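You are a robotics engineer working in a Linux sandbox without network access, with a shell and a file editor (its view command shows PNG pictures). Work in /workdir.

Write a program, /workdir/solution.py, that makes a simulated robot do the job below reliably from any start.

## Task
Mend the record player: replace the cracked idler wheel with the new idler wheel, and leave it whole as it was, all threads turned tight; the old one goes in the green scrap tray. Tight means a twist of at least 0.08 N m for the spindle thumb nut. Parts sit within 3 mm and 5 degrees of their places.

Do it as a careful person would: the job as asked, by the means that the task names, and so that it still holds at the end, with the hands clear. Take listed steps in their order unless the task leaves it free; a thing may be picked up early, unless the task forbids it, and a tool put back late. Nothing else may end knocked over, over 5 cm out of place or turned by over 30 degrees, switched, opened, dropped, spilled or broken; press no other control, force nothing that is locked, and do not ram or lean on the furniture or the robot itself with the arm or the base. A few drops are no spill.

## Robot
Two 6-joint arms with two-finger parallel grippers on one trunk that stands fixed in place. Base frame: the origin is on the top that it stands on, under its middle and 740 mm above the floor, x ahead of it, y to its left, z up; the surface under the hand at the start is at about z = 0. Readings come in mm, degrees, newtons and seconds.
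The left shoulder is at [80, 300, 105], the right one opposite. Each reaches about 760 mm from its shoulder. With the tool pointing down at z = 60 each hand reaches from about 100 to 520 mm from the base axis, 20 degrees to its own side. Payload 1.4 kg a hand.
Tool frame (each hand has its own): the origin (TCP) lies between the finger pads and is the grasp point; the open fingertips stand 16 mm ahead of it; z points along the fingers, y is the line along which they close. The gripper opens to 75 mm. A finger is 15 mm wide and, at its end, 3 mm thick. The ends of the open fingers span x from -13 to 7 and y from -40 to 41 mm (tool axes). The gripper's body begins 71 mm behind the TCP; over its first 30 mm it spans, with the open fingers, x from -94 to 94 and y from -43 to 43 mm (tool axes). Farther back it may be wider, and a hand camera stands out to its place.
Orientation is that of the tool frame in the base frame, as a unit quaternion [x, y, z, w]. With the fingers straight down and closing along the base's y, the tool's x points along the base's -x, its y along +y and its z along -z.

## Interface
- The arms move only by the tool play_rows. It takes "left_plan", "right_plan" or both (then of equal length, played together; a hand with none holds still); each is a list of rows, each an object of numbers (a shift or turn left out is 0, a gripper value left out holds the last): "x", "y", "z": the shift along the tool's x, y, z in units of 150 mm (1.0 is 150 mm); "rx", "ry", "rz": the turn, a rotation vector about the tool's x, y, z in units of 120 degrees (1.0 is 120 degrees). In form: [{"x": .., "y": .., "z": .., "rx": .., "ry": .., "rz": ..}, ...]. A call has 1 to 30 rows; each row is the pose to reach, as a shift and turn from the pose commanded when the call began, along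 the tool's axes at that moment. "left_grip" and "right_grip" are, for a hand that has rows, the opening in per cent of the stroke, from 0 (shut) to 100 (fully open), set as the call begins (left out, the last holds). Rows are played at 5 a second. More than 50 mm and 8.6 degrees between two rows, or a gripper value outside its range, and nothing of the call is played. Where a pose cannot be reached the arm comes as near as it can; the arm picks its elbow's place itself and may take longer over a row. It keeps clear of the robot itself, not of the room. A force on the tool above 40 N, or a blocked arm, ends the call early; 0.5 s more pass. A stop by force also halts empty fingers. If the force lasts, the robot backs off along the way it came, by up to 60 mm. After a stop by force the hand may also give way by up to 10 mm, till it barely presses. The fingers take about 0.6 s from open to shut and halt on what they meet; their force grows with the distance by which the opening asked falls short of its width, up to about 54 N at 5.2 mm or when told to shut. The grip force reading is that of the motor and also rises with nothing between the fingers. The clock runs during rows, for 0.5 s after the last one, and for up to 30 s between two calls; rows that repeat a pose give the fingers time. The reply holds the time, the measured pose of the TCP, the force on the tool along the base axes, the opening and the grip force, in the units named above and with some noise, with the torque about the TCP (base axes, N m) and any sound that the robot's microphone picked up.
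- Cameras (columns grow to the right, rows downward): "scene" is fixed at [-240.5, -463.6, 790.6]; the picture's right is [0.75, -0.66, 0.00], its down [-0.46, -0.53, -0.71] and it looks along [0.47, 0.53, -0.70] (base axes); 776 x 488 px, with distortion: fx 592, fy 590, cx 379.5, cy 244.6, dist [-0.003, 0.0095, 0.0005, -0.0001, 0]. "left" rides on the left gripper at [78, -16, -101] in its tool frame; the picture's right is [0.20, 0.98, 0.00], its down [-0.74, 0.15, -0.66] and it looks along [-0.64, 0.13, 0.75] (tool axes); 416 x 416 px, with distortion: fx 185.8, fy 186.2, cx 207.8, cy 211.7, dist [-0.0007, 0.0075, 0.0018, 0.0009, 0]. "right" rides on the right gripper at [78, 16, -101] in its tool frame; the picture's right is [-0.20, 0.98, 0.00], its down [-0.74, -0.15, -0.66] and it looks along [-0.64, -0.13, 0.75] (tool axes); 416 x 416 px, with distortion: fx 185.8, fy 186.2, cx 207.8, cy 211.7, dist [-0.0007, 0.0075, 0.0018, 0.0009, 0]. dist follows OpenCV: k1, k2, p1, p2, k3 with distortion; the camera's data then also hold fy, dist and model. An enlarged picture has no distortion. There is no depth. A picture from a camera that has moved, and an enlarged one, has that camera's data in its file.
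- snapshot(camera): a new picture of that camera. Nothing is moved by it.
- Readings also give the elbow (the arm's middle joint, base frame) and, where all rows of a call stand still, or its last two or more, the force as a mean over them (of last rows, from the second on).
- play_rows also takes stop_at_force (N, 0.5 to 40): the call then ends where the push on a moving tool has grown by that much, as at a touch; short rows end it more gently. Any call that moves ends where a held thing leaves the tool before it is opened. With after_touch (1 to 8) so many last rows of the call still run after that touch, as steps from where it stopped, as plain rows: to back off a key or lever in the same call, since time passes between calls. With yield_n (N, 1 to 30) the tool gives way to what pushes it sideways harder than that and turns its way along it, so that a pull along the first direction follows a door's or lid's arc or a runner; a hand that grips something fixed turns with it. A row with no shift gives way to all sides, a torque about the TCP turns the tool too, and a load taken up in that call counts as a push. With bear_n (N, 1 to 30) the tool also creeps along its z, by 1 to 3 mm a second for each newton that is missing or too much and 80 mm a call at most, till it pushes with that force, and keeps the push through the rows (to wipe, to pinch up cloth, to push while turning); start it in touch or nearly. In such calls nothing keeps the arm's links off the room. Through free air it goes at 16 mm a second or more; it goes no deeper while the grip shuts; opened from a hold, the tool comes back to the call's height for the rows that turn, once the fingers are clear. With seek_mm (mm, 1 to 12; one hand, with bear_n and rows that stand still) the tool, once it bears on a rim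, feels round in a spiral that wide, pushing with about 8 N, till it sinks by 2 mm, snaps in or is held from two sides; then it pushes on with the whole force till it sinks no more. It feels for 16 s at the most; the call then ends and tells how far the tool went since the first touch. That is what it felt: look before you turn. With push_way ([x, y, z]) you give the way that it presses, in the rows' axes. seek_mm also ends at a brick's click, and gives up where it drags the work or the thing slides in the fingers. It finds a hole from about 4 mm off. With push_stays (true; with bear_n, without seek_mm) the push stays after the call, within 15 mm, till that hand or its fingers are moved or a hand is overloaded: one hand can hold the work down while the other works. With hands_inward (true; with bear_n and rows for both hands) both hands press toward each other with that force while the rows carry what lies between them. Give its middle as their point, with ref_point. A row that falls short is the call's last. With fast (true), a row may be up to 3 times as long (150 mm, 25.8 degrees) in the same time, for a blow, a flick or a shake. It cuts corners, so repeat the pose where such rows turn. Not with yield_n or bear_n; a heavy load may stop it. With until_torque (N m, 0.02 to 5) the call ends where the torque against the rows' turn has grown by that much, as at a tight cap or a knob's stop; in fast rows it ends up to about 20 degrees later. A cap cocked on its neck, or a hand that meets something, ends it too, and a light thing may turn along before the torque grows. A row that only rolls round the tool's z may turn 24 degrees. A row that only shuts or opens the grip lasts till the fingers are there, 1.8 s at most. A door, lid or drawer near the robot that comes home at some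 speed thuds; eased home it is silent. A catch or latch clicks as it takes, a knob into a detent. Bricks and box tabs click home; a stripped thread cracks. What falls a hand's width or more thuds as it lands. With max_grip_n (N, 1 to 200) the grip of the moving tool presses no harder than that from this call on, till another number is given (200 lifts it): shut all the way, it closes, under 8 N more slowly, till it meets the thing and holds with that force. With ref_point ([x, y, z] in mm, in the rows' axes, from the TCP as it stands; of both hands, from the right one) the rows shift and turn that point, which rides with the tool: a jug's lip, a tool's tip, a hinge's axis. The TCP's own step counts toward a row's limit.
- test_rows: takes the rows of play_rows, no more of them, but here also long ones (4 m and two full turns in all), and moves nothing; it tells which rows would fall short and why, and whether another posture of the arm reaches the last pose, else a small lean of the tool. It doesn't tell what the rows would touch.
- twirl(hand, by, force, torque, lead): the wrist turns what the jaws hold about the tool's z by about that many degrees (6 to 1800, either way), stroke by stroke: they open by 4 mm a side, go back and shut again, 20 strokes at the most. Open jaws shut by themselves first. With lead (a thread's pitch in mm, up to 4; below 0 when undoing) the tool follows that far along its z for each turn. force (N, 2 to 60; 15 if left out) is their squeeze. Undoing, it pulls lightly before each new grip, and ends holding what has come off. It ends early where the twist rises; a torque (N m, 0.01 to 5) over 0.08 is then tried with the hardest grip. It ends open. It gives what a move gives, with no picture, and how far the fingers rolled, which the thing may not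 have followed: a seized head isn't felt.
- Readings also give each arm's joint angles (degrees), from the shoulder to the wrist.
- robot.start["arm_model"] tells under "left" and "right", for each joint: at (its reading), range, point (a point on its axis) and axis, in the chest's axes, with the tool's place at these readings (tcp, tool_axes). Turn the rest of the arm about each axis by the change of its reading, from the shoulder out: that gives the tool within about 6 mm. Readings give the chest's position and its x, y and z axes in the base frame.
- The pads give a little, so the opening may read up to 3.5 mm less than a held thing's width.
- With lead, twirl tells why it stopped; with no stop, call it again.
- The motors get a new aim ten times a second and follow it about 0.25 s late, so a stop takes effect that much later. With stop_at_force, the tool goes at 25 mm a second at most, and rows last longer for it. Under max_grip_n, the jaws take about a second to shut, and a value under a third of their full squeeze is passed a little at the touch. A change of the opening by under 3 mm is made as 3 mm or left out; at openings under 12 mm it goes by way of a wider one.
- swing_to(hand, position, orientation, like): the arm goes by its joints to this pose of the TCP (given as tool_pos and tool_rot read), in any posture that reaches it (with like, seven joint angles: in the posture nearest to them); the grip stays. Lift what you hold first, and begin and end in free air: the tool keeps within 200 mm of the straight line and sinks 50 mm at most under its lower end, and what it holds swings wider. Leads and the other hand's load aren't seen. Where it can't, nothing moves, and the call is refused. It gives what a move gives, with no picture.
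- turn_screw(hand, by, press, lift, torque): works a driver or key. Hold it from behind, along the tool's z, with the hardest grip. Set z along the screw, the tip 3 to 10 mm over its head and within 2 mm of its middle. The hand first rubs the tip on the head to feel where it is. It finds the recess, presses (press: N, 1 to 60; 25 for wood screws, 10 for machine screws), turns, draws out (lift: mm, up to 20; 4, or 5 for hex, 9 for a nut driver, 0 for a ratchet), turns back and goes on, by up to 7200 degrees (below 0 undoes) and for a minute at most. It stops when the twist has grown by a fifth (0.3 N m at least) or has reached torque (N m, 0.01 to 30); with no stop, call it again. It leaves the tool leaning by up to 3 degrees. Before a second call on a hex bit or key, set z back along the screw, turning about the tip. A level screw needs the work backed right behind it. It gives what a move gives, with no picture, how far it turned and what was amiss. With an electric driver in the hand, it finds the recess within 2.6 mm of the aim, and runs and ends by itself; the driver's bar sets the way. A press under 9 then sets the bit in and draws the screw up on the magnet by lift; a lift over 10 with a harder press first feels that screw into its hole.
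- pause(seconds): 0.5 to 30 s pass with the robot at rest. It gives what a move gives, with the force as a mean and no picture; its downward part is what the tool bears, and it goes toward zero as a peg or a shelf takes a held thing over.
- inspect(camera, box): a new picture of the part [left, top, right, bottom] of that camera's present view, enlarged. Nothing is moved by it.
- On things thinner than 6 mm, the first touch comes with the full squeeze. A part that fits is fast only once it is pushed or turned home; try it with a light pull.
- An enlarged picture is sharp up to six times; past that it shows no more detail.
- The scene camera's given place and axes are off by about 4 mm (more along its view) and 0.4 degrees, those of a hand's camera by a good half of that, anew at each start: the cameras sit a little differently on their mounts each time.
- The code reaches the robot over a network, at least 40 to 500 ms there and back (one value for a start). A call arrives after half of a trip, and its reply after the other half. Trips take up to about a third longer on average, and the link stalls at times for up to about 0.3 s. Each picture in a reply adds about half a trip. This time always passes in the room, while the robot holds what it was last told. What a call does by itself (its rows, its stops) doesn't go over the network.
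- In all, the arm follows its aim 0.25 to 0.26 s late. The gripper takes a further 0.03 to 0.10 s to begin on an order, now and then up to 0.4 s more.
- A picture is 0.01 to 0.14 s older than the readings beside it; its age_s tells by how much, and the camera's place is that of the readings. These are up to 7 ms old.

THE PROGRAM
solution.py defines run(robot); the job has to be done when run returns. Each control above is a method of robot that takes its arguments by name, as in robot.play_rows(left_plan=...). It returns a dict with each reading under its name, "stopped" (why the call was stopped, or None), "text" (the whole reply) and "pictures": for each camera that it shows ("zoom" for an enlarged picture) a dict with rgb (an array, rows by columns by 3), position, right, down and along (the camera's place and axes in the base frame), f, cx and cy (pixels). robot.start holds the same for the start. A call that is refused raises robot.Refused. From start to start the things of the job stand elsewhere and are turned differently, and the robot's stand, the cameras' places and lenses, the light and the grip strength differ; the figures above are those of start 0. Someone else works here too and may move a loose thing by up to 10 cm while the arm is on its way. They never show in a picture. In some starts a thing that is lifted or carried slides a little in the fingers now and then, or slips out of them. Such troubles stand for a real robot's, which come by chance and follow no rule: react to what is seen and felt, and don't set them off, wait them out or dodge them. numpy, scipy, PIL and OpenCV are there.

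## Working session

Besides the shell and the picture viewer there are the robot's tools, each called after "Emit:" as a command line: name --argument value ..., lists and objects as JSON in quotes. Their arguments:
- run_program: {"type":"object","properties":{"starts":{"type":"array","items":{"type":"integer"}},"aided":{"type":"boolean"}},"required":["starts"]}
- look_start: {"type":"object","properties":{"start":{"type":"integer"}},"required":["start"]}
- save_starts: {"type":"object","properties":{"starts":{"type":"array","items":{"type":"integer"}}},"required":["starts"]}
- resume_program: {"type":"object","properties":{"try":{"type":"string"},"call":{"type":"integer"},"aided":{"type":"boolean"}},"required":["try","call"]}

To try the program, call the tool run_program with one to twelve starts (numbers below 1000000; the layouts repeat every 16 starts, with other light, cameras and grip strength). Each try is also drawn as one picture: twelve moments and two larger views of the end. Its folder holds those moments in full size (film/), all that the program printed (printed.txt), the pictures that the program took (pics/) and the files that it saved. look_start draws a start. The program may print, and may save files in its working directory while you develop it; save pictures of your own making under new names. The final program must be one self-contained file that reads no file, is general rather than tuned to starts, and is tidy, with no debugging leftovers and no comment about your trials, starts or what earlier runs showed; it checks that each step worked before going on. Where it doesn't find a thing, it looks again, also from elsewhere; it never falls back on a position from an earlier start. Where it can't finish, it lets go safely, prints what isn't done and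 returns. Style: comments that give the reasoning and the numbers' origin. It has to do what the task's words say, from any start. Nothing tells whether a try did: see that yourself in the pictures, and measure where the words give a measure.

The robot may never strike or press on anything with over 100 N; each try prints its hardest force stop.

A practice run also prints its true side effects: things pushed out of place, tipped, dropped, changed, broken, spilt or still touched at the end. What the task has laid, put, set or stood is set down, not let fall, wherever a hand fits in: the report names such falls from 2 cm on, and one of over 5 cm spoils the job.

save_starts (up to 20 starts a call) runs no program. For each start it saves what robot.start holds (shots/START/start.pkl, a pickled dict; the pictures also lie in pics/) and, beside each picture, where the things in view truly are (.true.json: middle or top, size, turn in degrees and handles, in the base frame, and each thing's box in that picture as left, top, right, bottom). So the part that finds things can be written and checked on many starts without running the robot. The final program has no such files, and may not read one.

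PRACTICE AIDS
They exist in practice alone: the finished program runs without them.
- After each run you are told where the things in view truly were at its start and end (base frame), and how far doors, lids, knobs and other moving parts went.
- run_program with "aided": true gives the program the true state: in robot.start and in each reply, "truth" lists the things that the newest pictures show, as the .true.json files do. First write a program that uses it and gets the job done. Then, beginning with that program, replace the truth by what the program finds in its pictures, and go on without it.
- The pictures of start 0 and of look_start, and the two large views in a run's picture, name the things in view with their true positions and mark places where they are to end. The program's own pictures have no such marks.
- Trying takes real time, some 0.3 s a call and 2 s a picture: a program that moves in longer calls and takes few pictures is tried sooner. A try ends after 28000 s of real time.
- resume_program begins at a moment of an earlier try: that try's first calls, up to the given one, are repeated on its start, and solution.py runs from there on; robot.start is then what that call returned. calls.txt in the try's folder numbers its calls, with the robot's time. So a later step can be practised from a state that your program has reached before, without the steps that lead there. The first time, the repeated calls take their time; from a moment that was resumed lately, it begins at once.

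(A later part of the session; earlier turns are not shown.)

```bash
cd /workdir && ls && wc -l src/*.py && cat dev/mk.sh && cat dev/wrap.py
```

```text
__pycache__
dev
m.png
pics
runs
shots
solution.py
src
src_018
start0
  109 src/a_geometry.py
  149 src/b_vision.py
  132 src/c_things.py
  285 src/d_arm.py
  355 src/e_bench.py
  420 src/f_job.py
 1450 total
# usage: mk.sh [RUN CALL [experiment.py]] | mk.sh final
cd /workdir
if [ "$1" = final ]; then cat src/[a-z]_*.py | grep -v '#dev$' > solution.py
else cat src/[a-z]_*.py dev/wrap.py > solution.py
  if [ -n "$1" ] && [ "$1" != - ]; then echo "RESUME = ('$1', $2)" >> solution.py; else echo "RESUME = None" >> solution.py; fi
  if [ -n "$3" ]; then cat dev/$3 >> solution.py; fi
fi
python3 -m py_compile solution.py; date


# ---------------------------------------------------------------- development wrapper
import pickle, traceback, copy
np.set_printoptions(precision=2, suppress=True, linewidth=250)
_D = dict(n=0, t=0, calls=[], fits=[], f=None)
def LOG(*a, pic=None, **k):
    if _D['f'] is None: _D['f'] = open('log.txt', 'w')
    print('%d %.0fs' % (_D['n'], _D['t']), *a, file=_D['f'], flush=True)
    if pic is not None: _D['fits'].append(dict(call=_D['n'], tag=a[0].strip(), **k))
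def _state(job):
    return dict(arms={s: {k: (v.name if k == 'part' and v else v) for k, v in a.__dict__.items() if k not in ('robot', 'lens')} for s, a in job.arms.items()},
                things={t.name: {k: v for k, v in t.__dict__.items() if k not in ('outline', 'solids', 'marks') and k in ('pose', 'mounted', 'pin')} for t in (job.player, job.tray, *job.parts)},
                job={k: v for k, v in job.__dict__.items() if isinstance(v, (int, float, bool, np.ndarray))})
def CHECKPOINT(job, tag):
    LOG('=== CHECKPOINT', tag)
    _D.setdefault('cp', {})[_D['n']] = (tag, copy.deepcopy(_state(job)))
class _Robot:
    def __init__(s, r, start): s.r = r; s.start = start; s.Refused = r.Refused
    def __getattr__(s, name):
        def call(**k):
            o = getattr(s.r, name)(**k); _D['n'] += 1; _D['t'] = o.get('time_s', _D['t']); _D['calls'].append((name, k, o))
            odd = [l for l in o['text'].split('\n') if l.strip() and not l.startswith(('left_', 'right_', 'chest', 'time_s', 'left joints', 'right joints'))] if name not in ('inspect', 'test_rows') else []
            if odd: LOG('!!', name, odd)
            return o
        return call
_run = run
def run(robot):
    try:
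        if RESUME is None:
            _D['calls'].append(('start', {}, robot.start)); _run(_Robot(robot, robot.start))
        else:
            old = pickle.load(open('/workdir/runs/%s/log.pkl' % RESUME[0], 'rb')); n = RESUME[1]
            _D['n'] = n; _D['calls'] = old['calls'][:n + 1]; _D['cp'] = {k: v for k, v in old['cp'].items() if k <= n}
            job = Job(_Robot(robot, old['calls'][0][2])); tag, st = old['cp'][n]
            things = {t.name: t for t in (job.player, job.tray, *job.parts)}
            for k, v in st['things'].items(): things[k].__dict__.update({a.replace('seated', 'mounted'): b for a, b in v.items()})
            for k, v in st['arms'].items(): job.arms[k].__dict__.update(v); job.arms[k].part = things.get(v['part'])
            job.__dict__.update(st['job'])
            EXPERIMENT(job, tag)
    except Exception:
        LOG(traceback.format_exc()); print(traceback.format_exc()[-200:])
    finally:
        pickle.dump({k: v for k, v in _D.items() if k != 'f'}, open('log.pkl', 'wb'))
def EXPERIMENT(job, tag): job.mend(tag)
```

```bash
cd /workdir && cat src/a_geometry.py src/d_arm.py
```

```text
"""Mend the record player: put the new idler wheel in and the cracked one into the scrap tray.

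Order of work, from the leaflet: thumb nut off, platter off, idler clip off, wheels changed,
then clip, platter and nut back on.  The left hand does nut, platter and clip; the right hand,
on whose side the new wheel and the tray stand, changes the wheels.

The arms' readings are millimetres and degrees off, so they only serve to get near.  Each grasp
and each fit is steered by the hand's own camera, which sees fingers, part and player at once.
Units are mm, degrees and newtons; a pose is a 4 x 4 matrix; a part's origin is the middle of
its underside.
"""
import re

import cv2
import numpy as np
from scipy.optimize import least_squares
from scipy.spatial import ConvexHull
from scipy.spatial.transform import Rotation

inv = np.linalg.inv
norm = np.linalg.norm


class Trouble(Exception):
    """The job cannot go on."""


class Setback(Exception):
    """A step failed in a way that looking again and repeating it can mend."""


# ----------------------------------------------------------------------------- geometry

def twist(six):
    """The pose for a shift and a rotation vector."""
    pose = np.eye(4)
    pose[:3, :3] = Rotation.from_rotvec(np.array(six[3:], float), degrees=True).as_matrix()
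    pose[:3, 3] = six[:3]
    return pose


def untwist(pose):
    return np.r_[pose[:3, 3], Rotation.from_matrix(pose[:3, :3]).as_rotvec(degrees=True)]


def frame(x=0, y=0, z=0, yaw=0):
    return twist([x, y, z, 0, 0, yaw])


def from_axes(axes, position):
    pose = np.eye(4)
    pose[:3, :3] = Rotation.from_matrix(np.transpose(axes)).as_matrix()
    pose[:3, 3] = position
    return pose


def apply(pose, points):
    return np.asarray(points, float) @ pose[:3, :3].T + pose[:3, 3]


def bearing(vector):
    return np.degrees(np.arctan2(vector[1], vector[0]))


def wrap(angle):
    return (angle + 180) % 360 - 180


def slope(pose):
    """The angle between the pose's z and the vertical."""
    return np.degrees(np.arccos(np.clip(pose[2, 2], -1, 1)))


def ring(radius, z, angles, centre=(0, 0)):
    a = np.radians(angles)
    return np.c_[centre[0] + radius * np.cos(a), centre[1] + radius * np.sin(a), np.full(len(a), z)]


class Solid:
    """A convex body that can hide things from a camera or be in the hand's way."""

    def __init__(self, corners):
        self.corners = np.array(corners, float)
        self.planes = np.unique(ConvexHull(self.corners).equations.round(6), axis=0)

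    @classmethod
    def box(cls, xs, ys, zs):
        return cls([(x, y, z) for x in xs for y in ys for z in zs])

    @classmethod
    def drum(cls, radius, zs, centre=(0, 0)):
        return cls(np.vstack([ring(radius, z, np.arange(0, 360, 18), centre) for z in zs]))

    def moved(self, pose):
        return Solid(apply(pose, self.corners))

    def distance(self, points):
        """Negative inside; outside it errs on the short side."""
        return (points @ self.planes[:, :3].T + self.planes[:, 3]).max(-1)

    def hides(self, points, eye):
        start = points @ self.planes[:, :3].T + self.planes[:, 3]
        gain = self.planes[:, :3] @ eye + self.planes[:, 3] - start
        cross = -start / np.where(np.abs(gain) < 1e-9, 1e-9, gain)
        enters = np.where(gain <= -1e-9, cross, 0).max(1)
        leaves = np.where(gain > -1e-9, cross, 1).min(1)
        return np.maximum(enters, 0) < np.minimum(leaves, 1)


# ------------------------------------------------------------------------------ the arms

JOINTS = [0, 1, 3, 4, 5, 6]  # of the seven readings, the third is no joint of this arm
# Friction holds each joint until its command is this far ahead; gravity adds a little bias.
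FRICTION = np.array([0.35, 0.9, 0.8, 0.55, 0.65, 0.55])
BIAS = np.array([0, -0.1, -0.2, 0, 0, 0])
STROKE = 75.0    # the fingers' full opening
FINGERTIP = 17.0  # how far ahead of the TCP the fingertips touch

# Corners of the finger's edges that the hand camera sees: x, y from the inner face, z.
FINGER_EDGES = [
    ((6.04, 0.06, 15.14), (-5.7, -0.15, 13.96), (0, -1, 0), 8),
    ((-5.7, -0.15, 13.96), (-30.89, 0.74, -15.01), (0, -1, 0), 24),
    ((6.69, 2.79, 15.8), (6.72, 7.74, -12.19), (0, 1, 0), 16),
    ((6.72, 7.74, -12.19), (6.83, 15.1, -30.02), (0, 1, 0), 14),
]


def finger_outline(width):
    edges = []
    for side in (-1, 1):
        for start, end, outward, count in FINGER_EDGES:
            a, b, mirror = np.add(start, (0, width / 2, 0)), np.add(end, (0, width / 2, 0)), np.array([1, side, 1])
            edges.append(line((a + 0.12 * (b - a)) * mirror, (b + 0.12 * (a - b)) * mirror,
                              outward * mirror, DARK, count))
    return edges


def finger_section(z):
    """The finger is a wedge that widens toward -x: its least x and its thickness at this z."""
    return -6 - 0.87 * (FINGERTIP - z), np.interp(-z, (-FINGERTIP, 12, 30, 71), (3, 8, 15, 30))


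def hand_solids(width):
    fingers = [Solid([(x, side * (width / 2 + y), z) for z in (FINGERTIP, -71) for least, thick in [finger_section(z)]
                      for x in (least, 7.5) for y in (0, thick)]) for side in (-1, 1)]
    return fingers + [Solid.box((-94, 8), (-52, 52), (-150, -58))]


def hand_points(width):
    """Points all over fingers, body and camera, close enough for the spindle not to slip between."""
    points = [(x, y, z) for x in np.linspace(-94, 104, 12) for y in np.linspace(-43, 43, 5)
              for z in (-71 if x < 20 else -82, -125)]
    for z in np.linspace(FINGERTIP, -71, 16):
        least, thick = finger_section(z)
        points += [(x, side * (width / 2 + y), z) for side in (-1, 1) for y in (0, thick)
                   for x in np.linspace(least, 7, int((7 - least) / 7) + 2)]
    return np.array(points)


def hand_frame(yaw, lean):
    """Fingers down, leaning toward `yaw`, which is also the way that the camera looks."""
    return frame(yaw=yaw) @ twist([0, 0, 0, 0, 180 - lean, 0])


def raised(pose, by):
    return frame(z=by) @ pose


class Arm:
    """One arm, driven joint by joint, since friction and the readings' errors sit in the joints.

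    joints are the readings, aim the command, and offset what the camera says that the readings
    lack.  The poses that it takes and gives are true ones, as far as that is known."""

    def __init__(self, robot, side):
        self.robot, self.side = robot, side
        model, chest = robot.start["arm_model"][side], np.array(robot.start["chest position"]).round()
        self.zero, self.range = np.array(model["at"])[JOINTS], np.array(model["range"])[JOINTS]
        self.axes = np.array(model["axis"])[JOINTS]
        self.axes /= norm(self.axes, axis=1, keepdims=True)
        self.pivots = np.array(model["point"])[JOINTS] + chest
        self.tool = from_axes(model["tool_axes"], model["tcp"] + chest)
        self.home = frame(260, self.pivots[0, 1], 150) @ hand_frame(0, 0)
        self.offset = self.surveyed = self.trim = np.zeros(6)
        self.part = self.hold = None  # what it holds, and that part's pose in the tool's frame
        self.heard = ""
        self.take(robot.start)
        self.aim = self.joints
        self.lens = Picture(robot.start["pictures"][side])
        self.mount = inv(self.lens.pose) @ self.forward(self.joints)[0]  # the tool, seen from the camera

    # ---- kinematics

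    def forward(self, joints):
        """The tool's pose, and its shift and turn for a degree of each joint."""
        pose, axes, pivots = np.eye(4), [], []
        turns = Rotation.from_rotvec(self.axes * (joints - self.zero)[:, None], degrees=True).as_matrix()
        for axis, pivot, turn in zip(self.axes, self.pivots, turns):
            axes.append(pose[:3, :3] @ axis)
            pivots.append(apply(pose, pivot))
            pose = pose @ np.block([[turn, (pivot - turn @ pivot)[:, None]], [np.zeros(3), 1]])
        pose = pose @ self.tool
        return pose, np.vstack([np.radians(np.cross(axes, pose[:3, 3] - pivots)).T, np.transpose(axes)])

    @staticmethod
    def gap(pose, goal):
        """Shift and turn from a pose to a goal, along the base's axes."""
        return np.r_[goal[:3, 3] - pose[:3, 3], untwist(goal @ inv(pose))[3:]]

    def solve(self, goal, joints, limited=True):
        """The readings that give this pose.  Where a joint runs out, the hand leans instead."""
        low, high = self.range[:, 0] + 1, self.range[:, 1] - 1
        for _ in range(30):
            pose, jacobian = self.forward(joints + self.offset)
            gap = self.gap(pose, goal)
            step = np.linalg.solve(jacobian.T @ jacobian + 1e-4 * np.eye(6), jacobian.T @ gap)
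            stuck = limited & (((joints >= high) & (step > 0)) | ((joints <= low) & (step < 0)))
            if stuck.any():
                jacobian = jacobian * ~stuck
                step = np.linalg.solve(jacobian.T @ jacobian + 1e-4 * np.eye(6), jacobian.T @ gap)
            joints = joints + step * min(1, 15 / max(abs(step).max(), 1e-9))
            joints = joints.clip(low, high) if limited else joints
            if abs(step).max() < 1e-3:
                break
        return joints

    def reaches(self, goal):
        usual = self.zero + [self.outward(goal) * self.axes[0, 2], 0, 0, 0, 0, 0]
        gap = self.gap(self.forward(self.solve(goal, usual) + self.offset)[0], goal)
        return norm(gap[:3]) < 2 and norm(gap[3:]) < 3

    def outward(self, pose):
        """The bearing of a place from the arm's foot: the yaw at which the wrist is not rolled."""
        return bearing(pose[:3, 3] - self.pivots[0])

    def roll(self, pose):
        return wrap(bearing(pose[:3, 1]) - 90 - self.outward(pose))

    @property
    def pose(self):
        return self.forward(self.joints + self.offset)[0]

    @property
    def view(self):
        """Takes base points to the camera's frame."""
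        return self.mount @ inv(self.pose)

    def is_really_at(self, pose):
        self.offset = self.offset + self.solve(pose, self.joints, limited=False) - self.joints

    # ---- readings

    def take(self, reply):
        self.reply, self.width = reply, reply[self.side + "_gripper_width"]
        self.heard += reply.get("heard") or ""
        # The angles are rounded to 0.1 degrees; the tool's pose, read with them, fills that in.
        joints = np.array(reply[self.side + "_joint angles"])[JOINTS]
        read = from_axes(Rotation.from_quat(reply[self.side + "_tool_rot"]).as_matrix().T,
                         reply[self.side + "_tool_pos"])
        pose, jacobian = self.forward(joints)
        noise = np.array([0.15] * 3 + [0.05] * 3)
        self.joints = joints + np.linalg.lstsq(np.vstack([jacobian / noise[:, None], np.eye(6) / 0.035]),
                                               np.r_[self.gap(pose, read) / noise, np.zeros(6)], rcond=None)[0]

    def picture(self, around=None, radius=0):
        """The camera's whole view, or enlarged to `radius` mm round a point of the base frame."""
        box = np.r_[0, 0, self.lens.size]
        if around is not None:
            point = apply(self.view, around)
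            half = np.clip(radius * self.lens.focal[0] / max(point[2], 50), self.lens.size[0] / 12, 150)
            middle = self.lens.pixels(point).clip(half, self.lens.size - half)
            box = np.r_[middle - half, middle + half]
        return Picture(self.robot.inspect(camera=self.side, box=box.tolist())["pictures"]["zoom"])

    def calibrate(self):
        """The camera sits a few mm off its given place; the open fingers show where it really is."""
        picture = self.picture(apply(self.pose, (-4, 0, -4)), 66)
        mount, share = fit(picture, self.mount, lambda eye: finger_outline(self.width), [],
                           (3, 3, 3, 0.3, 0.3, 0.3), (20, 14, 10, 6, 4, 3, 3))
        if share > 0.6:
            self.mount = mount
        return share > 0.6

    # ---- motion

    def swing(self, aim):
        """An absolute move, which also makes the command known."""
        self.aim, goal = aim, self.forward(aim)[0]
        self.take(self.robot.swing_to(hand=self.side, position=goal[:3, 3].tolist(),
                                      orientation=Rotation.from_matrix(goal[:3, :3]).as_quat().tolist(),
                                      like=np.insert(aim, 2, 0).tolist()))

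    def plan(self, aims):
        """The robot's rows for these commands."""
        begin = inv(self.forward(self.aim)[0])
        return {self.side + "_plan": [
            dict(zip(("x", "y", "z", "rx", "ry", "rz"),
                     (untwist(begin @ self.forward(aim)[0]) / ([150] * 3 + [120] * 3)).tolist())) for aim in aims]}

    @staticmethod
    def short_rows(reply):
        """The rows, counted from 1, that the robot's own body stands in the way of."""
        listed = re.search(r"(?:fall short|as the arm can): row ([\d, ]+)", reply["text"])
        return [int(row) for row in re.findall(r"\d+", listed.group(1))] if listed else []

    def gets_through(self, poses):
        """Asks the robot whether the end of this path is clear of its body."""
        aims = self.aims_through(poses, step=60, turn=30)
        aims = aims[::len(aims) // 27 + 1] + aims[-2:]
        return max(self.short_rows(self.robot.test_rows(**self.plan(aims))), default=0) < len(aims) - 2

    def play(self, aims, opening=None, **options):
        """Commands these joint angles, a row each.  Returns why it stopped early, if it did."""
        longest = np.array([45, 8.4]) * (3 if options.get("fast") else 1)
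        rows, last = [], self.aim
        for aim in aims:
            aim = aim.clip(self.range[:, 0] + 0.1, self.range[:, 1] - 0.1)
            step = self.gap(self.forward(last)[0], self.forward(aim)[0])
            count = int(max(norm(step.reshape(2, 3), axis=1) / longest)) + 1
            rows += list(np.linspace(last, aim, count + 1)[1:])
            last = aim
        if opening is not None:
            options[self.side + "_grip"] = float(np.clip(100 * opening / STROKE, 0, 100))
        for first in range(0, len(rows), 30):
            chunk = rows[first:first + 30]
            self.take(self.robot.play_rows(**self.plan(chunk), **options))
            stopped = self.reply["stopped"]
            self.aim = self.joints if stopped else chunk[-1]  # a stop sets the command to the reading
            if not stopped and len(chunk) in self.short_rows(self.reply):
                self.swing(self.joints)
                raise Setback("the arm's own body is in its way")
            if self.part and self.width < self.part.width - 5:
                part, self.part, self.trim = self.part, None, np.zeros(6)
                part.pose = frame(*(self.pose @ self.hold)[:3, 3])
                raise Setback(f"the {part.name} slipped out of the fingers")
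            if stopped:
                return stopped
        return None

    def between(self, start, end, step, turn=7):
        """Poses from one to another.  The way curves round the arm's foot, and so keeps off it."""
        foot = self.pivots[0] * [1, 1, 0]
        ends = np.array([[norm((pose[:3, 3] - foot)[:2]), self.outward(pose), pose[2, 3], self.roll(pose)]
                         for pose in (start, end)])

        def upright(radius, outward, z, roll):
            return frame(*foot, outward) @ frame(radius, 0, z, roll)

        first = inv(upright(*ends[0])) @ start
        lean = untwist(inv(first) @ inv(upright(*ends[1])) @ end)
        change = ends[1] - ends[0]
        count = int(max(norm(end[:3, 3] - start[:3, 3]) / step, abs(change[1] + change[3]) / turn, norm(lean) / 5)) + 1
        return [upright(*(ends[0] + t * change)) @ first @ twist(t * lean) for t in np.arange(1, count + 1) / count]

    def aims_through(self, poses, step=25, turn=7):
        """Commands for a path.  Each joint is told more by what friction will take from it."""
        wanted = resting = self.joints
        ahead, start, aims = (self.aim - self.joints - self.trim - BIAS).clip(-FRICTION, FRICTION), self.pose, []
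        for end in poses:
            for pose in self.between(start, end, step, turn):
                wanted = self.solve(pose, wanted)
                moves = np.abs(wanted - resting) > 0.08
                ahead = np.where(moves, FRICTION * np.sign(wanted - resting), ahead)
                resting = np.where(moves, wanted, resting)
                aims.append(wanted + ahead + BIAS + self.trim)
            start = end
        return aims

    def move(self, *poses, step=25, **options):
        aims = self.aims_through(poses, step)
        stopped = self.play(aims + aims[-1:], **options)  # the repeated row lets it come to rest
        if stopped:
            raise Setback(stopped)

    def approach(self, goal):
        """Comes down on the goal from just above it, and learns how the load makes the arm sag.

        A small correction sticks and then jumps; a fresh run from above ends within about 0.7 mm."""
        above = [raised(goal, 8)] if self.pose[2, 3] < goal[2, 3] + 6 else []
        self.move(*above, goal, step=5)
        self.trim = (self.trim + 0.4 * (self.solve(goal, self.joints) - self.joints)).clip(-1.5, 1.5)

    def relax(self):
        """Takes out the force with which the hand presses."""
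        self.play([self.joints + BIAS + self.trim] * 2)

    def shut(self, force):
        self.play([self.aim], opening=0, max_grip_n=force)

    def open(self, width):
        self.part, self.trim = None, np.zeros(6)
        self.play([self.aim], opening=width)
```

```bash
cd /workdir && cat src/e_bench.py
```

```text
# ------------------------------------------------------------- what is where on the bench

GOOD_FIT = 0.6  # a right fit meets 80 to 100 % of the edges in view, a wrong one under half
LOOK_HEIGHT = 155  # of the TCP: the fingers clear the player, and the wrist is still upright
# Places to look from when a thing is not where it was, for each hand.
TOURS = {"left": [(240, 90), (250, 230), (270, 330), (160, 130), (330, 40), (200, -20), (380, 220)],
         "right": [(160, -170), (260, -170), (90, -120), (210, -30), (220, 60), (330, -100), (270, -290)]}


class Bench:
    """Keeps track of the player, its parts and the tray, and looks for them."""

    def __init__(self, robot):
        self.robot = robot
        self.arms = {side: Arm(robot, side) for side in ("left", "right")}
        self.nut, self.platter, self.clip, self.old_wheel, self.new_wheel = self.parts = make_parts()
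        self.player = Thing("record player", 190, self.player_outline,
                            border(DECK_X, DECK_Y, DECK_Z, LIGHT, 12), 5, PLAYER_SOLIDS)
        self.player.pose = frame(x=2000)  # in nobody's way until it is found
        self.player_seen = self.player_missed = False
        for part in self.parts[:4]:
            part.pose, part.mounted = self.on_pin(part, part.seat), True
        self.spindle = Thing("spindle", 8, spindle_outline, [arc(3, 0, -YELLOW, 12)], 1.5, [])
        a, b = TRAY_HALF
        walls = [Solid.box((x - 1, x + 1), (1 - b, b - 1), (1, TRAY_TOP - 1)) for x in (2 - a, a - 2)] + \
                [Solid.box((1 - a, a - 1), (y - 1, y + 1), (1, TRAY_TOP - 1)) for y in (2 - b, b - 2)]
        self.tray = Thing("scrap tray", 66, tray_outline, border((-a, a), (-b, b), 15, GREEN, 10), 9, walls)
        self.tray.freedom = (10, 10, 3, 0.1, 0.1, 10)  # its rim alone tells no slope

    # ---- the model

    def player_outline(self, eye):
        edges = deck_outline(eye)
        for part in (self.platter, self.old_wheel, self.new_wheel):
            if part.mounted:
                place = np.array([*part.pin, part.seat])
                shift = np.vstack([place, np.zeros((3, 3))])
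                edges += [arcs + shift for arcs in part.outline(eye - place)]
        return edges

    def on_pin(self, part, height, yaw=0):
        return self.player.pose @ frame(*part.pin, height, yaw - bearing(self.player.pose[:3, 0]))

    def is_over_pin(self, part, pose, within):
        return norm((pose - self.on_pin(part, 0))[:2, 3]) < within

    def is_in_tray(self, part):
        x, y, z = apply(inv(self.tray.pose), part.pose[:3, 3])
        return abs(x) < TRAY_HALF[0] - 10 and abs(y) < TRAY_HALF[1] - 10 and z < TRAY_TOP

    def place_player(self, pose):
        """What is on the player goes along with it."""
        for part in self.parts:
            if part.pose is not None and part.pose[2, 3] > DECK_Z - 10:
                part.pose = pose @ inv(self.player.pose) @ part.pose
        self.player.pose, self.player_seen = pose, True

    def solids(self, but=None):
        return [solid.moved(thing.pose) for thing in (self.player, self.tray, *self.parts)
                if thing.pose is not None and thing is not but for solid in thing.solids]

    def obstacles(self, but=None):
        # The leaflet stands behind the player and leans back by over 30 degrees; that room is left to it.
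        foot = apply(self.player.pose, PLAYER_SOLIDS[0].corners)[:, 0].max() + 10
        leaflet = Solid([(foot + x, y, z) for x, z in ((0, 0), (155, 270), (300, 0)) for y in (-320, 350)])
        return self.solids(but) + STAND_SOLIDS + [leaflet]

    def blockers(self, arm, view, but=None):
        """All that can hide an edge from a hand's camera, in that camera's frame."""
        in_hand = hand_solids(max(arm.width, arm.part.width) if arm.part else arm.width)
        if arm.part and arm.part is not but:
            in_hand += [solid.moved(arm.hold) for solid in arm.part.solids]
        return [solid.moved(arm.mount) for solid in in_hand] + [solid.moved(view) for solid in self.solids(but)]

    def resting_places(self, thing, places):
        """These places, each at the height of the surface that is there."""
        places = places * [1, 1, 0]
        if not isinstance(thing, Part):
            return places
        if thing is self.platter and thing.mounted:
            return places + [0, 0, thing.seat]
        tops = [(self.player, DECK_X, DECK_Y, DECK_Z)]
        if self.tray.pose is not None:
            tops.append((self.tray, (-TRAY_HALF[0], TRAY_HALF[0]), (-TRAY_HALF[1], TRAY_HALF[1]), TRAY_FLOOR))
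        for support, xs, ys, z in tops:
            x, y, _ = apply(inv(support.pose), places).T
            places[(x > xs[0]) & (x < xs[1]) & (y > ys[0]) & (y < ys[1]), 2] = z
        for part, radius, top in ((self.old_wheel, 20, 8), (self.new_wheel, 20, 8), (self.platter, 78, 26),
                                  (self.platter, 19, 40)):
            if part is not thing and part.pose is not None:
                over = norm(places[:, :2] - part.pose[:2, 3], axis=1) < radius
                places[over, 2] = np.maximum(places[over, 2], part.pose[2, 3] + top)
        return places

    # ---- moving about

    def clearance(self, points, poses, but=None):
        """How near to anything these points come, which ride with the tool."""
        points = np.vstack([apply(pose, points) for pose in poses])
        # What lies wholly below the hand is what it works on, not something in its way.
        return min((solid.distance(points).min() for solid in self.obstacles(but)
                    if solid.corners[:, 2].max() > points[:, 2].min() - 2), default=np.inf)

    def best_turn(self, arm, pose_for, opening, but=None):
        """Of the poses pose_for(yaw), the one with room enough that rolls the wrist least, or None."""
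        outward, choices = arm.outward(pose_for(0)), []
        for roll in range(-100, 101, 10):
            pose = pose_for(outward + roll)
            room = self.clearance(hand_points(opening), [pose, raised(pose, 25)], but)
            if room > 0 and arm.reaches(pose):
                choices.append((min(room, 12) - abs(roll) / 60, pose))
        for _, pose in sorted(choices, key=lambda choice: -choice[0]):
            # The margin, 4 mm down and 4 mm toward the arm's foot, is for what later looks will correct.
            margin = frame(*ring(-4, -4, [outward])[0]) @ pose
            if arm.gets_through([*self.way(arm, raised(pose, np.clip(150 - pose[2, 3], 0, 30)), opening), pose, margin]):
                LOG("  turn", arm.roll(pose), "room %.1f" % _) #dev
                return pose
        return None

    def way(self, arm, goal, opening):
        """The corners of a way to a pose, no higher than needed, so that a slip is a short fall."""
        start, points = arm.pose, hand_points(max(arm.width, opening))
        if arm.part:
            underside = [ring(radius, 0, np.linspace(0, 360, int(radius) + 2))
                         for radius in np.arange(arm.part.radius, 0, -5)]
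            points = np.vstack([points, apply(arm.hold, np.vstack(underside))])
        for height in np.r_[np.arange(max(start[2, 3], goal[2, 3]), 170, 8), 172]:
            corners = [raised(pose, height - pose[2, 3]) for pose in (start, goal)]
            level = corners[:1] + arm.between(*corners, step=12)
            if self.clearance(points, [raised(pose, -9) for pose in level]) > 3:
                break
        return [corner for corner, end in zip(corners, (start, goal)) if abs(corner[2, 3] - end[2, 3]) > 1] + [goal]

    def travel(self, arm, goal, opening=None):
        arm.move(*self.way(arm, goal, opening or 0), opening=opening)

    def withdraw(self, but=None):
        for arm in self.arms.values():
            if arm is not but and norm((arm.pose - arm.home)[:3, 3]) > 40:
                self.travel(arm, arm.home)

    def look_from(self, arm, place):
        """Takes the camera over a place, or as near as is comfortable; False if the arm cannot."""
        foot = arm.pivots[0, :2]
        radius = norm(place[:2] - foot)
        place = foot + (place[:2] - foot) * np.clip(radius, 175, 410) / radius
        lean = 15 if radius > 340 else 0  # far out, the wrist cannot hold the hand upright
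        height = max(LOOK_HEIGHT, SPINDLE_TOP + 12 + arm.hold[2, 3]) if arm.part else LOOK_HEIGHT
        pose = self.best_turn(arm, lambda yaw: frame(*place, height) @ hand_frame(yaw, lean), STROKE)
        if pose is not None:
            self.travel(arm, pose, None if arm.part else STROKE)
        return pose is not None

    # ---- seeing

    def fit_player(self, arm, picture, guess, rough):
        """Refines the player's pose in the camera's frame.  Returns it, and how well it fits."""
        blockers = self.blockers(arm, guess @ inv(self.player.pose))
        spread = (15, 15, 15, 4, 4, 4) if rough else (3, 3, 3, 0.7, 0.7, 0.7)
        # A wide search can catch on the wrong one of parallel edges, so a narrow one competes.
        seen, share = max((fit(picture, guess, self.player.outline, blockers, spread, reaches)
                           for reaches in ((16, 12, 8, 5, 3, 3), (8, 5, 3, 3), (4, 3, 2.5))), key=lambda found: found[1])
        # The platter fits at any yaw, so the deck has to bear the pose out by itself.
        blockers = self.blockers(arm, seen @ inv(self.player.pose))
        deck = fit(picture, seen, deck_outline, blockers, (0.3,) * 3 + (0.1,) * 3, (5,))[1]
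        LOG("  player", arm.side, "share %.2f %.2f" % (share, deck), untwist(inv(arm.mount) @ guess @ inv(seen) @ arm.mount), pic=picture, T=seen, mount=arm.mount, w=arm.width, state=[p.mounted for p in self.parts], held=arm.part and arm.part.name, hold=arm.hold) #dev
        # The leaflet shows the player too, but upright and on the bench there is only the real one.
        pose = inv(arm.view) @ seen
        return seen, min(share, deck) if slope(pose) < 12 and abs(pose[2, 3]) < 35 else 0

    def player_guesses(self, arm, picture):
        """Poses in the camera's frame at which the player may be."""
        below, yaws = arm.pose[:3, 3] * [1, 1, 0], self.yaws_of(self.player)
        if not self.platter.mounted:
            yield arm.view @ self.player.pose
            yield from (arm.view @ pose for pose, _ in scan(picture, arm.view, self.player, grid(below, 140, 4), yaws))
            return
        # The round platter is found whatever the yaw, and with it the arm's errors; that leaves only the yaw.
        in_hand = [solid.moved(arm.mount) for solid in hand_solids(arm.width)]
        for hub, _ in scan(picture, arm.view, self.platter, grid(below + [0, 0, self.platter.seat], 160, 4)):
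            seen, share = fit(picture, arm.view @ hub, platter_outline, in_hand, (15, 15, 15, 4, 4, 0.01),
                              (20, 16, 12, 8, 5, 3, 3))
            view = seen @ frame(z=-self.platter.seat)
            if share > 0.5:  # the nut hides a part of the hub
                yield from (view @ pose for pose, _ in scan(picture, view, self.player, np.zeros((1, 3)), yaws))

    def find_player(self, arm):
        """Returns the tool's true pose in the player's frame, from wherever that was found."""
        for place in self.lookouts(self.platter if self.platter.mounted else self.player, arm):
            if self.look_from(arm, place):
                picture = arm.picture()
                seen, share = max((self.fit_player(arm, picture, guess, rough=True)
                                   for guess in self.player_guesses(arm, picture)),
                                  key=lambda found: found[1], default=(None, 0))
                if share > GOOD_FIT:
                    self.player_missed = False
                    return inv(seen) @ arm.mount
        raise Trouble("the record player is not to be found")

    def survey(self):
        """Finds the player and, from three looks with each hand, tells its place from the arms' errors."""
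        looks = []
        self.withdraw()

        def misfit(unknown):
            offsets = dict(zip(self.arms.values(), unknown[3:].reshape(2, 6)))
            gaps = [arm.gap(arm.forward(joints + offsets[arm])[0], frame(*unknown[:2], 0, unknown[2]) @ tool)
                    for arm, joints, tool in looks]
            # A look is good to 1 mm and 0.4 degrees; the joints are off by some 2 degrees.
            return np.r_[np.ravel(gaps / np.array([1] * 3 + [0.4] * 3)), unknown[3:] / 2]

        for side, rolls, lean in (("left", (70, -70), 0), ("right", (-55, 45), 15)):
            arm = self.arms[side]
            for roll in (None, *rolls):
                if roll is None:
                    tool = self.find_player(arm)
                    over = frame(*arm.pose[:2, 3], LOOK_HEIGHT)
                else:
                    self.travel(arm, over @ hand_frame(arm.outward(over) + roll, lean))
                    seen, share = self.fit_player(arm, arm.picture(), arm.view @ self.player.pose, rough=True)
                    if share <= GOOD_FIT:
                        continue
                    tool = inv(seen) @ arm.mount
                looks.append((arm, arm.joints, tool))
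                rough = arm.pose @ inv(tool)
                solved = least_squares(misfit, np.r_[rough[:2, 3], bearing(rough[:3, 0]), np.zeros(12)])
                self.place_player(frame(*solved.x[:2], 0, solved.x[2]))
                arm.is_really_at(self.player.pose @ tool)
                LOG("survey", solved.x, "worst %.1f" % np.abs(solved.fun).max()) #dev
            self.travel(arm, arm.home)
        if np.abs(solved.fun).max() > 6:
            raise Setback("the record player moved between the looks")
        for arm, offset in zip(self.arms.values(), solved.x[3:].reshape(2, 6)):
            arm.offset = arm.surveyed = offset

    def regain_player(self, arm):
        """Looks for the player anew."""
        tool = self.find_player(arm)
        pose = arm.pose @ inv(tool)
        moved = untwist(inv(self.player.pose) @ pose)
        # Up to 6 mm and 2 degrees may be the arm's own error; beyond that the player was moved.
        if norm(moved[:2]) > 6 or abs(moved[5]) > 2:
            self.place_player(frame(*pose[:2, 3], 0, bearing(pose[:3, 0])))
        arm.is_really_at(self.player.pose @ tool)

    def look(self, arm):
        """Corrects the arm's pose by the player."""
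        picture = arm.picture()
        for rough in (False, True):
            seen, share = self.fit_player(arm, picture, arm.view @ self.player.pose, rough)
            if share > GOOD_FIT + 0.15 * rough:  # the freer the fit, the better it has to be
                return arm.is_really_at(self.player.pose @ inv(seen) @ arm.mount)
        self.player_missed = True
        raise Setback("the record player is not where it was")

    def measure(self, arm, thing, guess, spread, search):
        """Fits a thing in an enlarged picture, within `search` mm of a guess.  Its pose, or None."""
        picture = arm.picture(apply(guess, (0, 0, 5)), thing.radius + search + 4)
        pixel_mm = apply(arm.view, guess[:3, 3])[2] / picture.focal[0]
        blockers = self.blockers(arm, arm.view, but=thing)
        starts = [guess]
        for pose, _ in scan(picture, arm.view, thing, grid(guess[:3, 3], search, max(1, thing.gap / 4)),
                            [bearing(guess[:3, 0])])[:1]:
            starts.append(frame(*(pose - guess)[:3, 3]) @ guess)
        reaches = np.maximum(np.array([3, 2, 1.3, 1, 1]) * max(1, thing.radius / 25) / pixel_mm, 3)
        # An outline is true to 0.1 mm however large the picture, so enlarging must not outweigh the guess.
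        spread = np.multiply(spread, pixel_mm / 0.4)
        seen, share = max((fit(picture, arm.view @ start, thing.outline, blockers, spread, reaches)
                           for start in starts), key=lambda found: found[1])
        pose = inv(arm.view) @ seen
        LOG("  measure", thing.name, "share %.2f" % share, arm.gap(guess, pose), pic=picture, T=seen, mount=arm.mount, w=arm.width, name=thing.name, view=arm.view, held=arm.part is thing) #dev
        return pose if share > GOOD_FIT else None

    def locate(self, arm, thing, search=12):
        """Measures a resting thing anew.  False if it is not there."""
        on_player = thing.pose[2, 3] > DECK_Z - 10
        if on_player:
            self.look(arm)
        spread = (10, 10, 0.2, 0.1, 0.1, 0.01) if on_player else thing.freedom
        pose = self.measure(arm, thing, thing.pose, spread, search)
        if pose is not None:
            # It lies flat at a known height, so what the picture adds to that is the arm's error.
            thing.pose = frame(*pose[:2, 3], thing.pose[2, 3], bearing(pose[:3, 0]))
            arm.is_really_at(thing.pose @ inv(pose) @ arm.pose)
        return pose is not None

    def is_on_pin(self, arm, part, heights):
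        """Looks for a part on its pin, near each of these heights, and measures how high it sits."""
        self.look(arm)
        for height in heights:
            pose = self.measure(arm, part, self.on_pin(part, height), (part.play, part.play, 5, 0.3, 0.3, 0.01), 1)
            if pose is not None and self.is_over_pin(part, pose, 3) and part.seat - 2 < pose[2, 3] < part.entry:
                part.pose, part.mounted = self.on_pin(part, pose[2, 3]), True
                return True
        return False

    def find_spindle(self, arm):
        """A look goes mostly by the platter, which has a millimetre of play; the tip itself is exact."""
        self.look(arm)
        pose = self.measure(arm, self.spindle, self.player.pose @ frame(*SPINDLE, SPINDLE_TOP), (3, 3) + (0.01,) * 4, 2)
        if pose is not None:
            self.nut.pin = apply(inv(self.player.pose), pose[:3, 3])[:2]
        LOG("spindle", self.nut.pin) #dev

    def check_hold(self, arm):
        """Measures how the part now lies in the fingers, where it may have slid."""
        part = arm.part
        pose = self.measure(arm, part, arm.pose @ arm.hold, (1, 1, 1, 1, 1, 0.01), 8)
        if pose is not None:
            arm.hold = inv(arm.pose) @ pose
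            LOG("  hold", (inv(arm.hold))[:3, 3], "slope %.1f" % slope(pose)) #dev
        return pose is not None

    def scene_guesses(self, thing):
        """Where the fixed camera sees something like it."""
        lens = Picture(self.robot.start["pictures"]["scene"])
        places = grid((220, 0, 0), 400, max(2.5, thing.gap / 2))
        places = places[(places[:, 0] > -40) & (places[:, 0] < 460)]
        pixels = lens.pixels(apply(inv(lens.pose), places))
        box = np.r_[pixels.min(0).clip(0), np.minimum(pixels.max(0), lens.size)]
        picture = Picture(self.robot.inspect(camera="scene", box=box.tolist())["pictures"]["zoom"])
        found = scan(picture, inv(picture.pose), thing, self.resting_places(thing, places), self.yaws_of(thing))
        LOG("  scene", thing.name, [(p[:3, 3].round(), round(float(s), 2)) for p, s in found]) #dev
        return [pose[:3, 3] for pose, score in found if score > 0.6]

    def yaws_of(self, thing):
        if thing is self.tray:
            return range(0, 180, 15)
        if thing is self.player:
            return bearing(thing.pose[:3, 0]) + np.arange(-36, 37, 3) if self.player_seen else range(0, 360, 2)
        return [0 if thing.pose is None else bearing(thing.pose[:3, 0])]

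    def lookouts(self, thing, arm):
        """Places to look from: where it last was, where the fixed camera has it, then all about."""
        if thing.pose is not None and self.player_seen:
            yield thing.pose[:3, 3]
        yield from self.scene_guesses(thing)
        yield from (np.array([x, y, 0]) for x, y in TOURS[arm.side])

    def find(self, arm, thing):
        """Searches for a loose thing until a close look confirms it."""
        for place in self.lookouts(thing, arm):
            if not self.look_from(arm, place):
                continue
            places = self.resting_places(thing, grid(place, 160, max(1.5, thing.gap / 2)))
            found = scan(arm.picture(), arm.view, thing, places, self.yaws_of(thing))
            LOG("  find", thing.name, place, [(p[:3, 3].round(), round(float(s), 2)) for p, s in found]) #dev
            for guess, score in found:
                pose = self.measure(arm, thing, guess, thing.freedom, 6) if score > 0.45 else None
                if pose is not None:
                    thing.pose = frame(*pose[:2, 3], guess[2, 3], bearing(pose[:3, 0]))
                    return
        raise Trouble(f"the {thing.name} is not to be found")
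```

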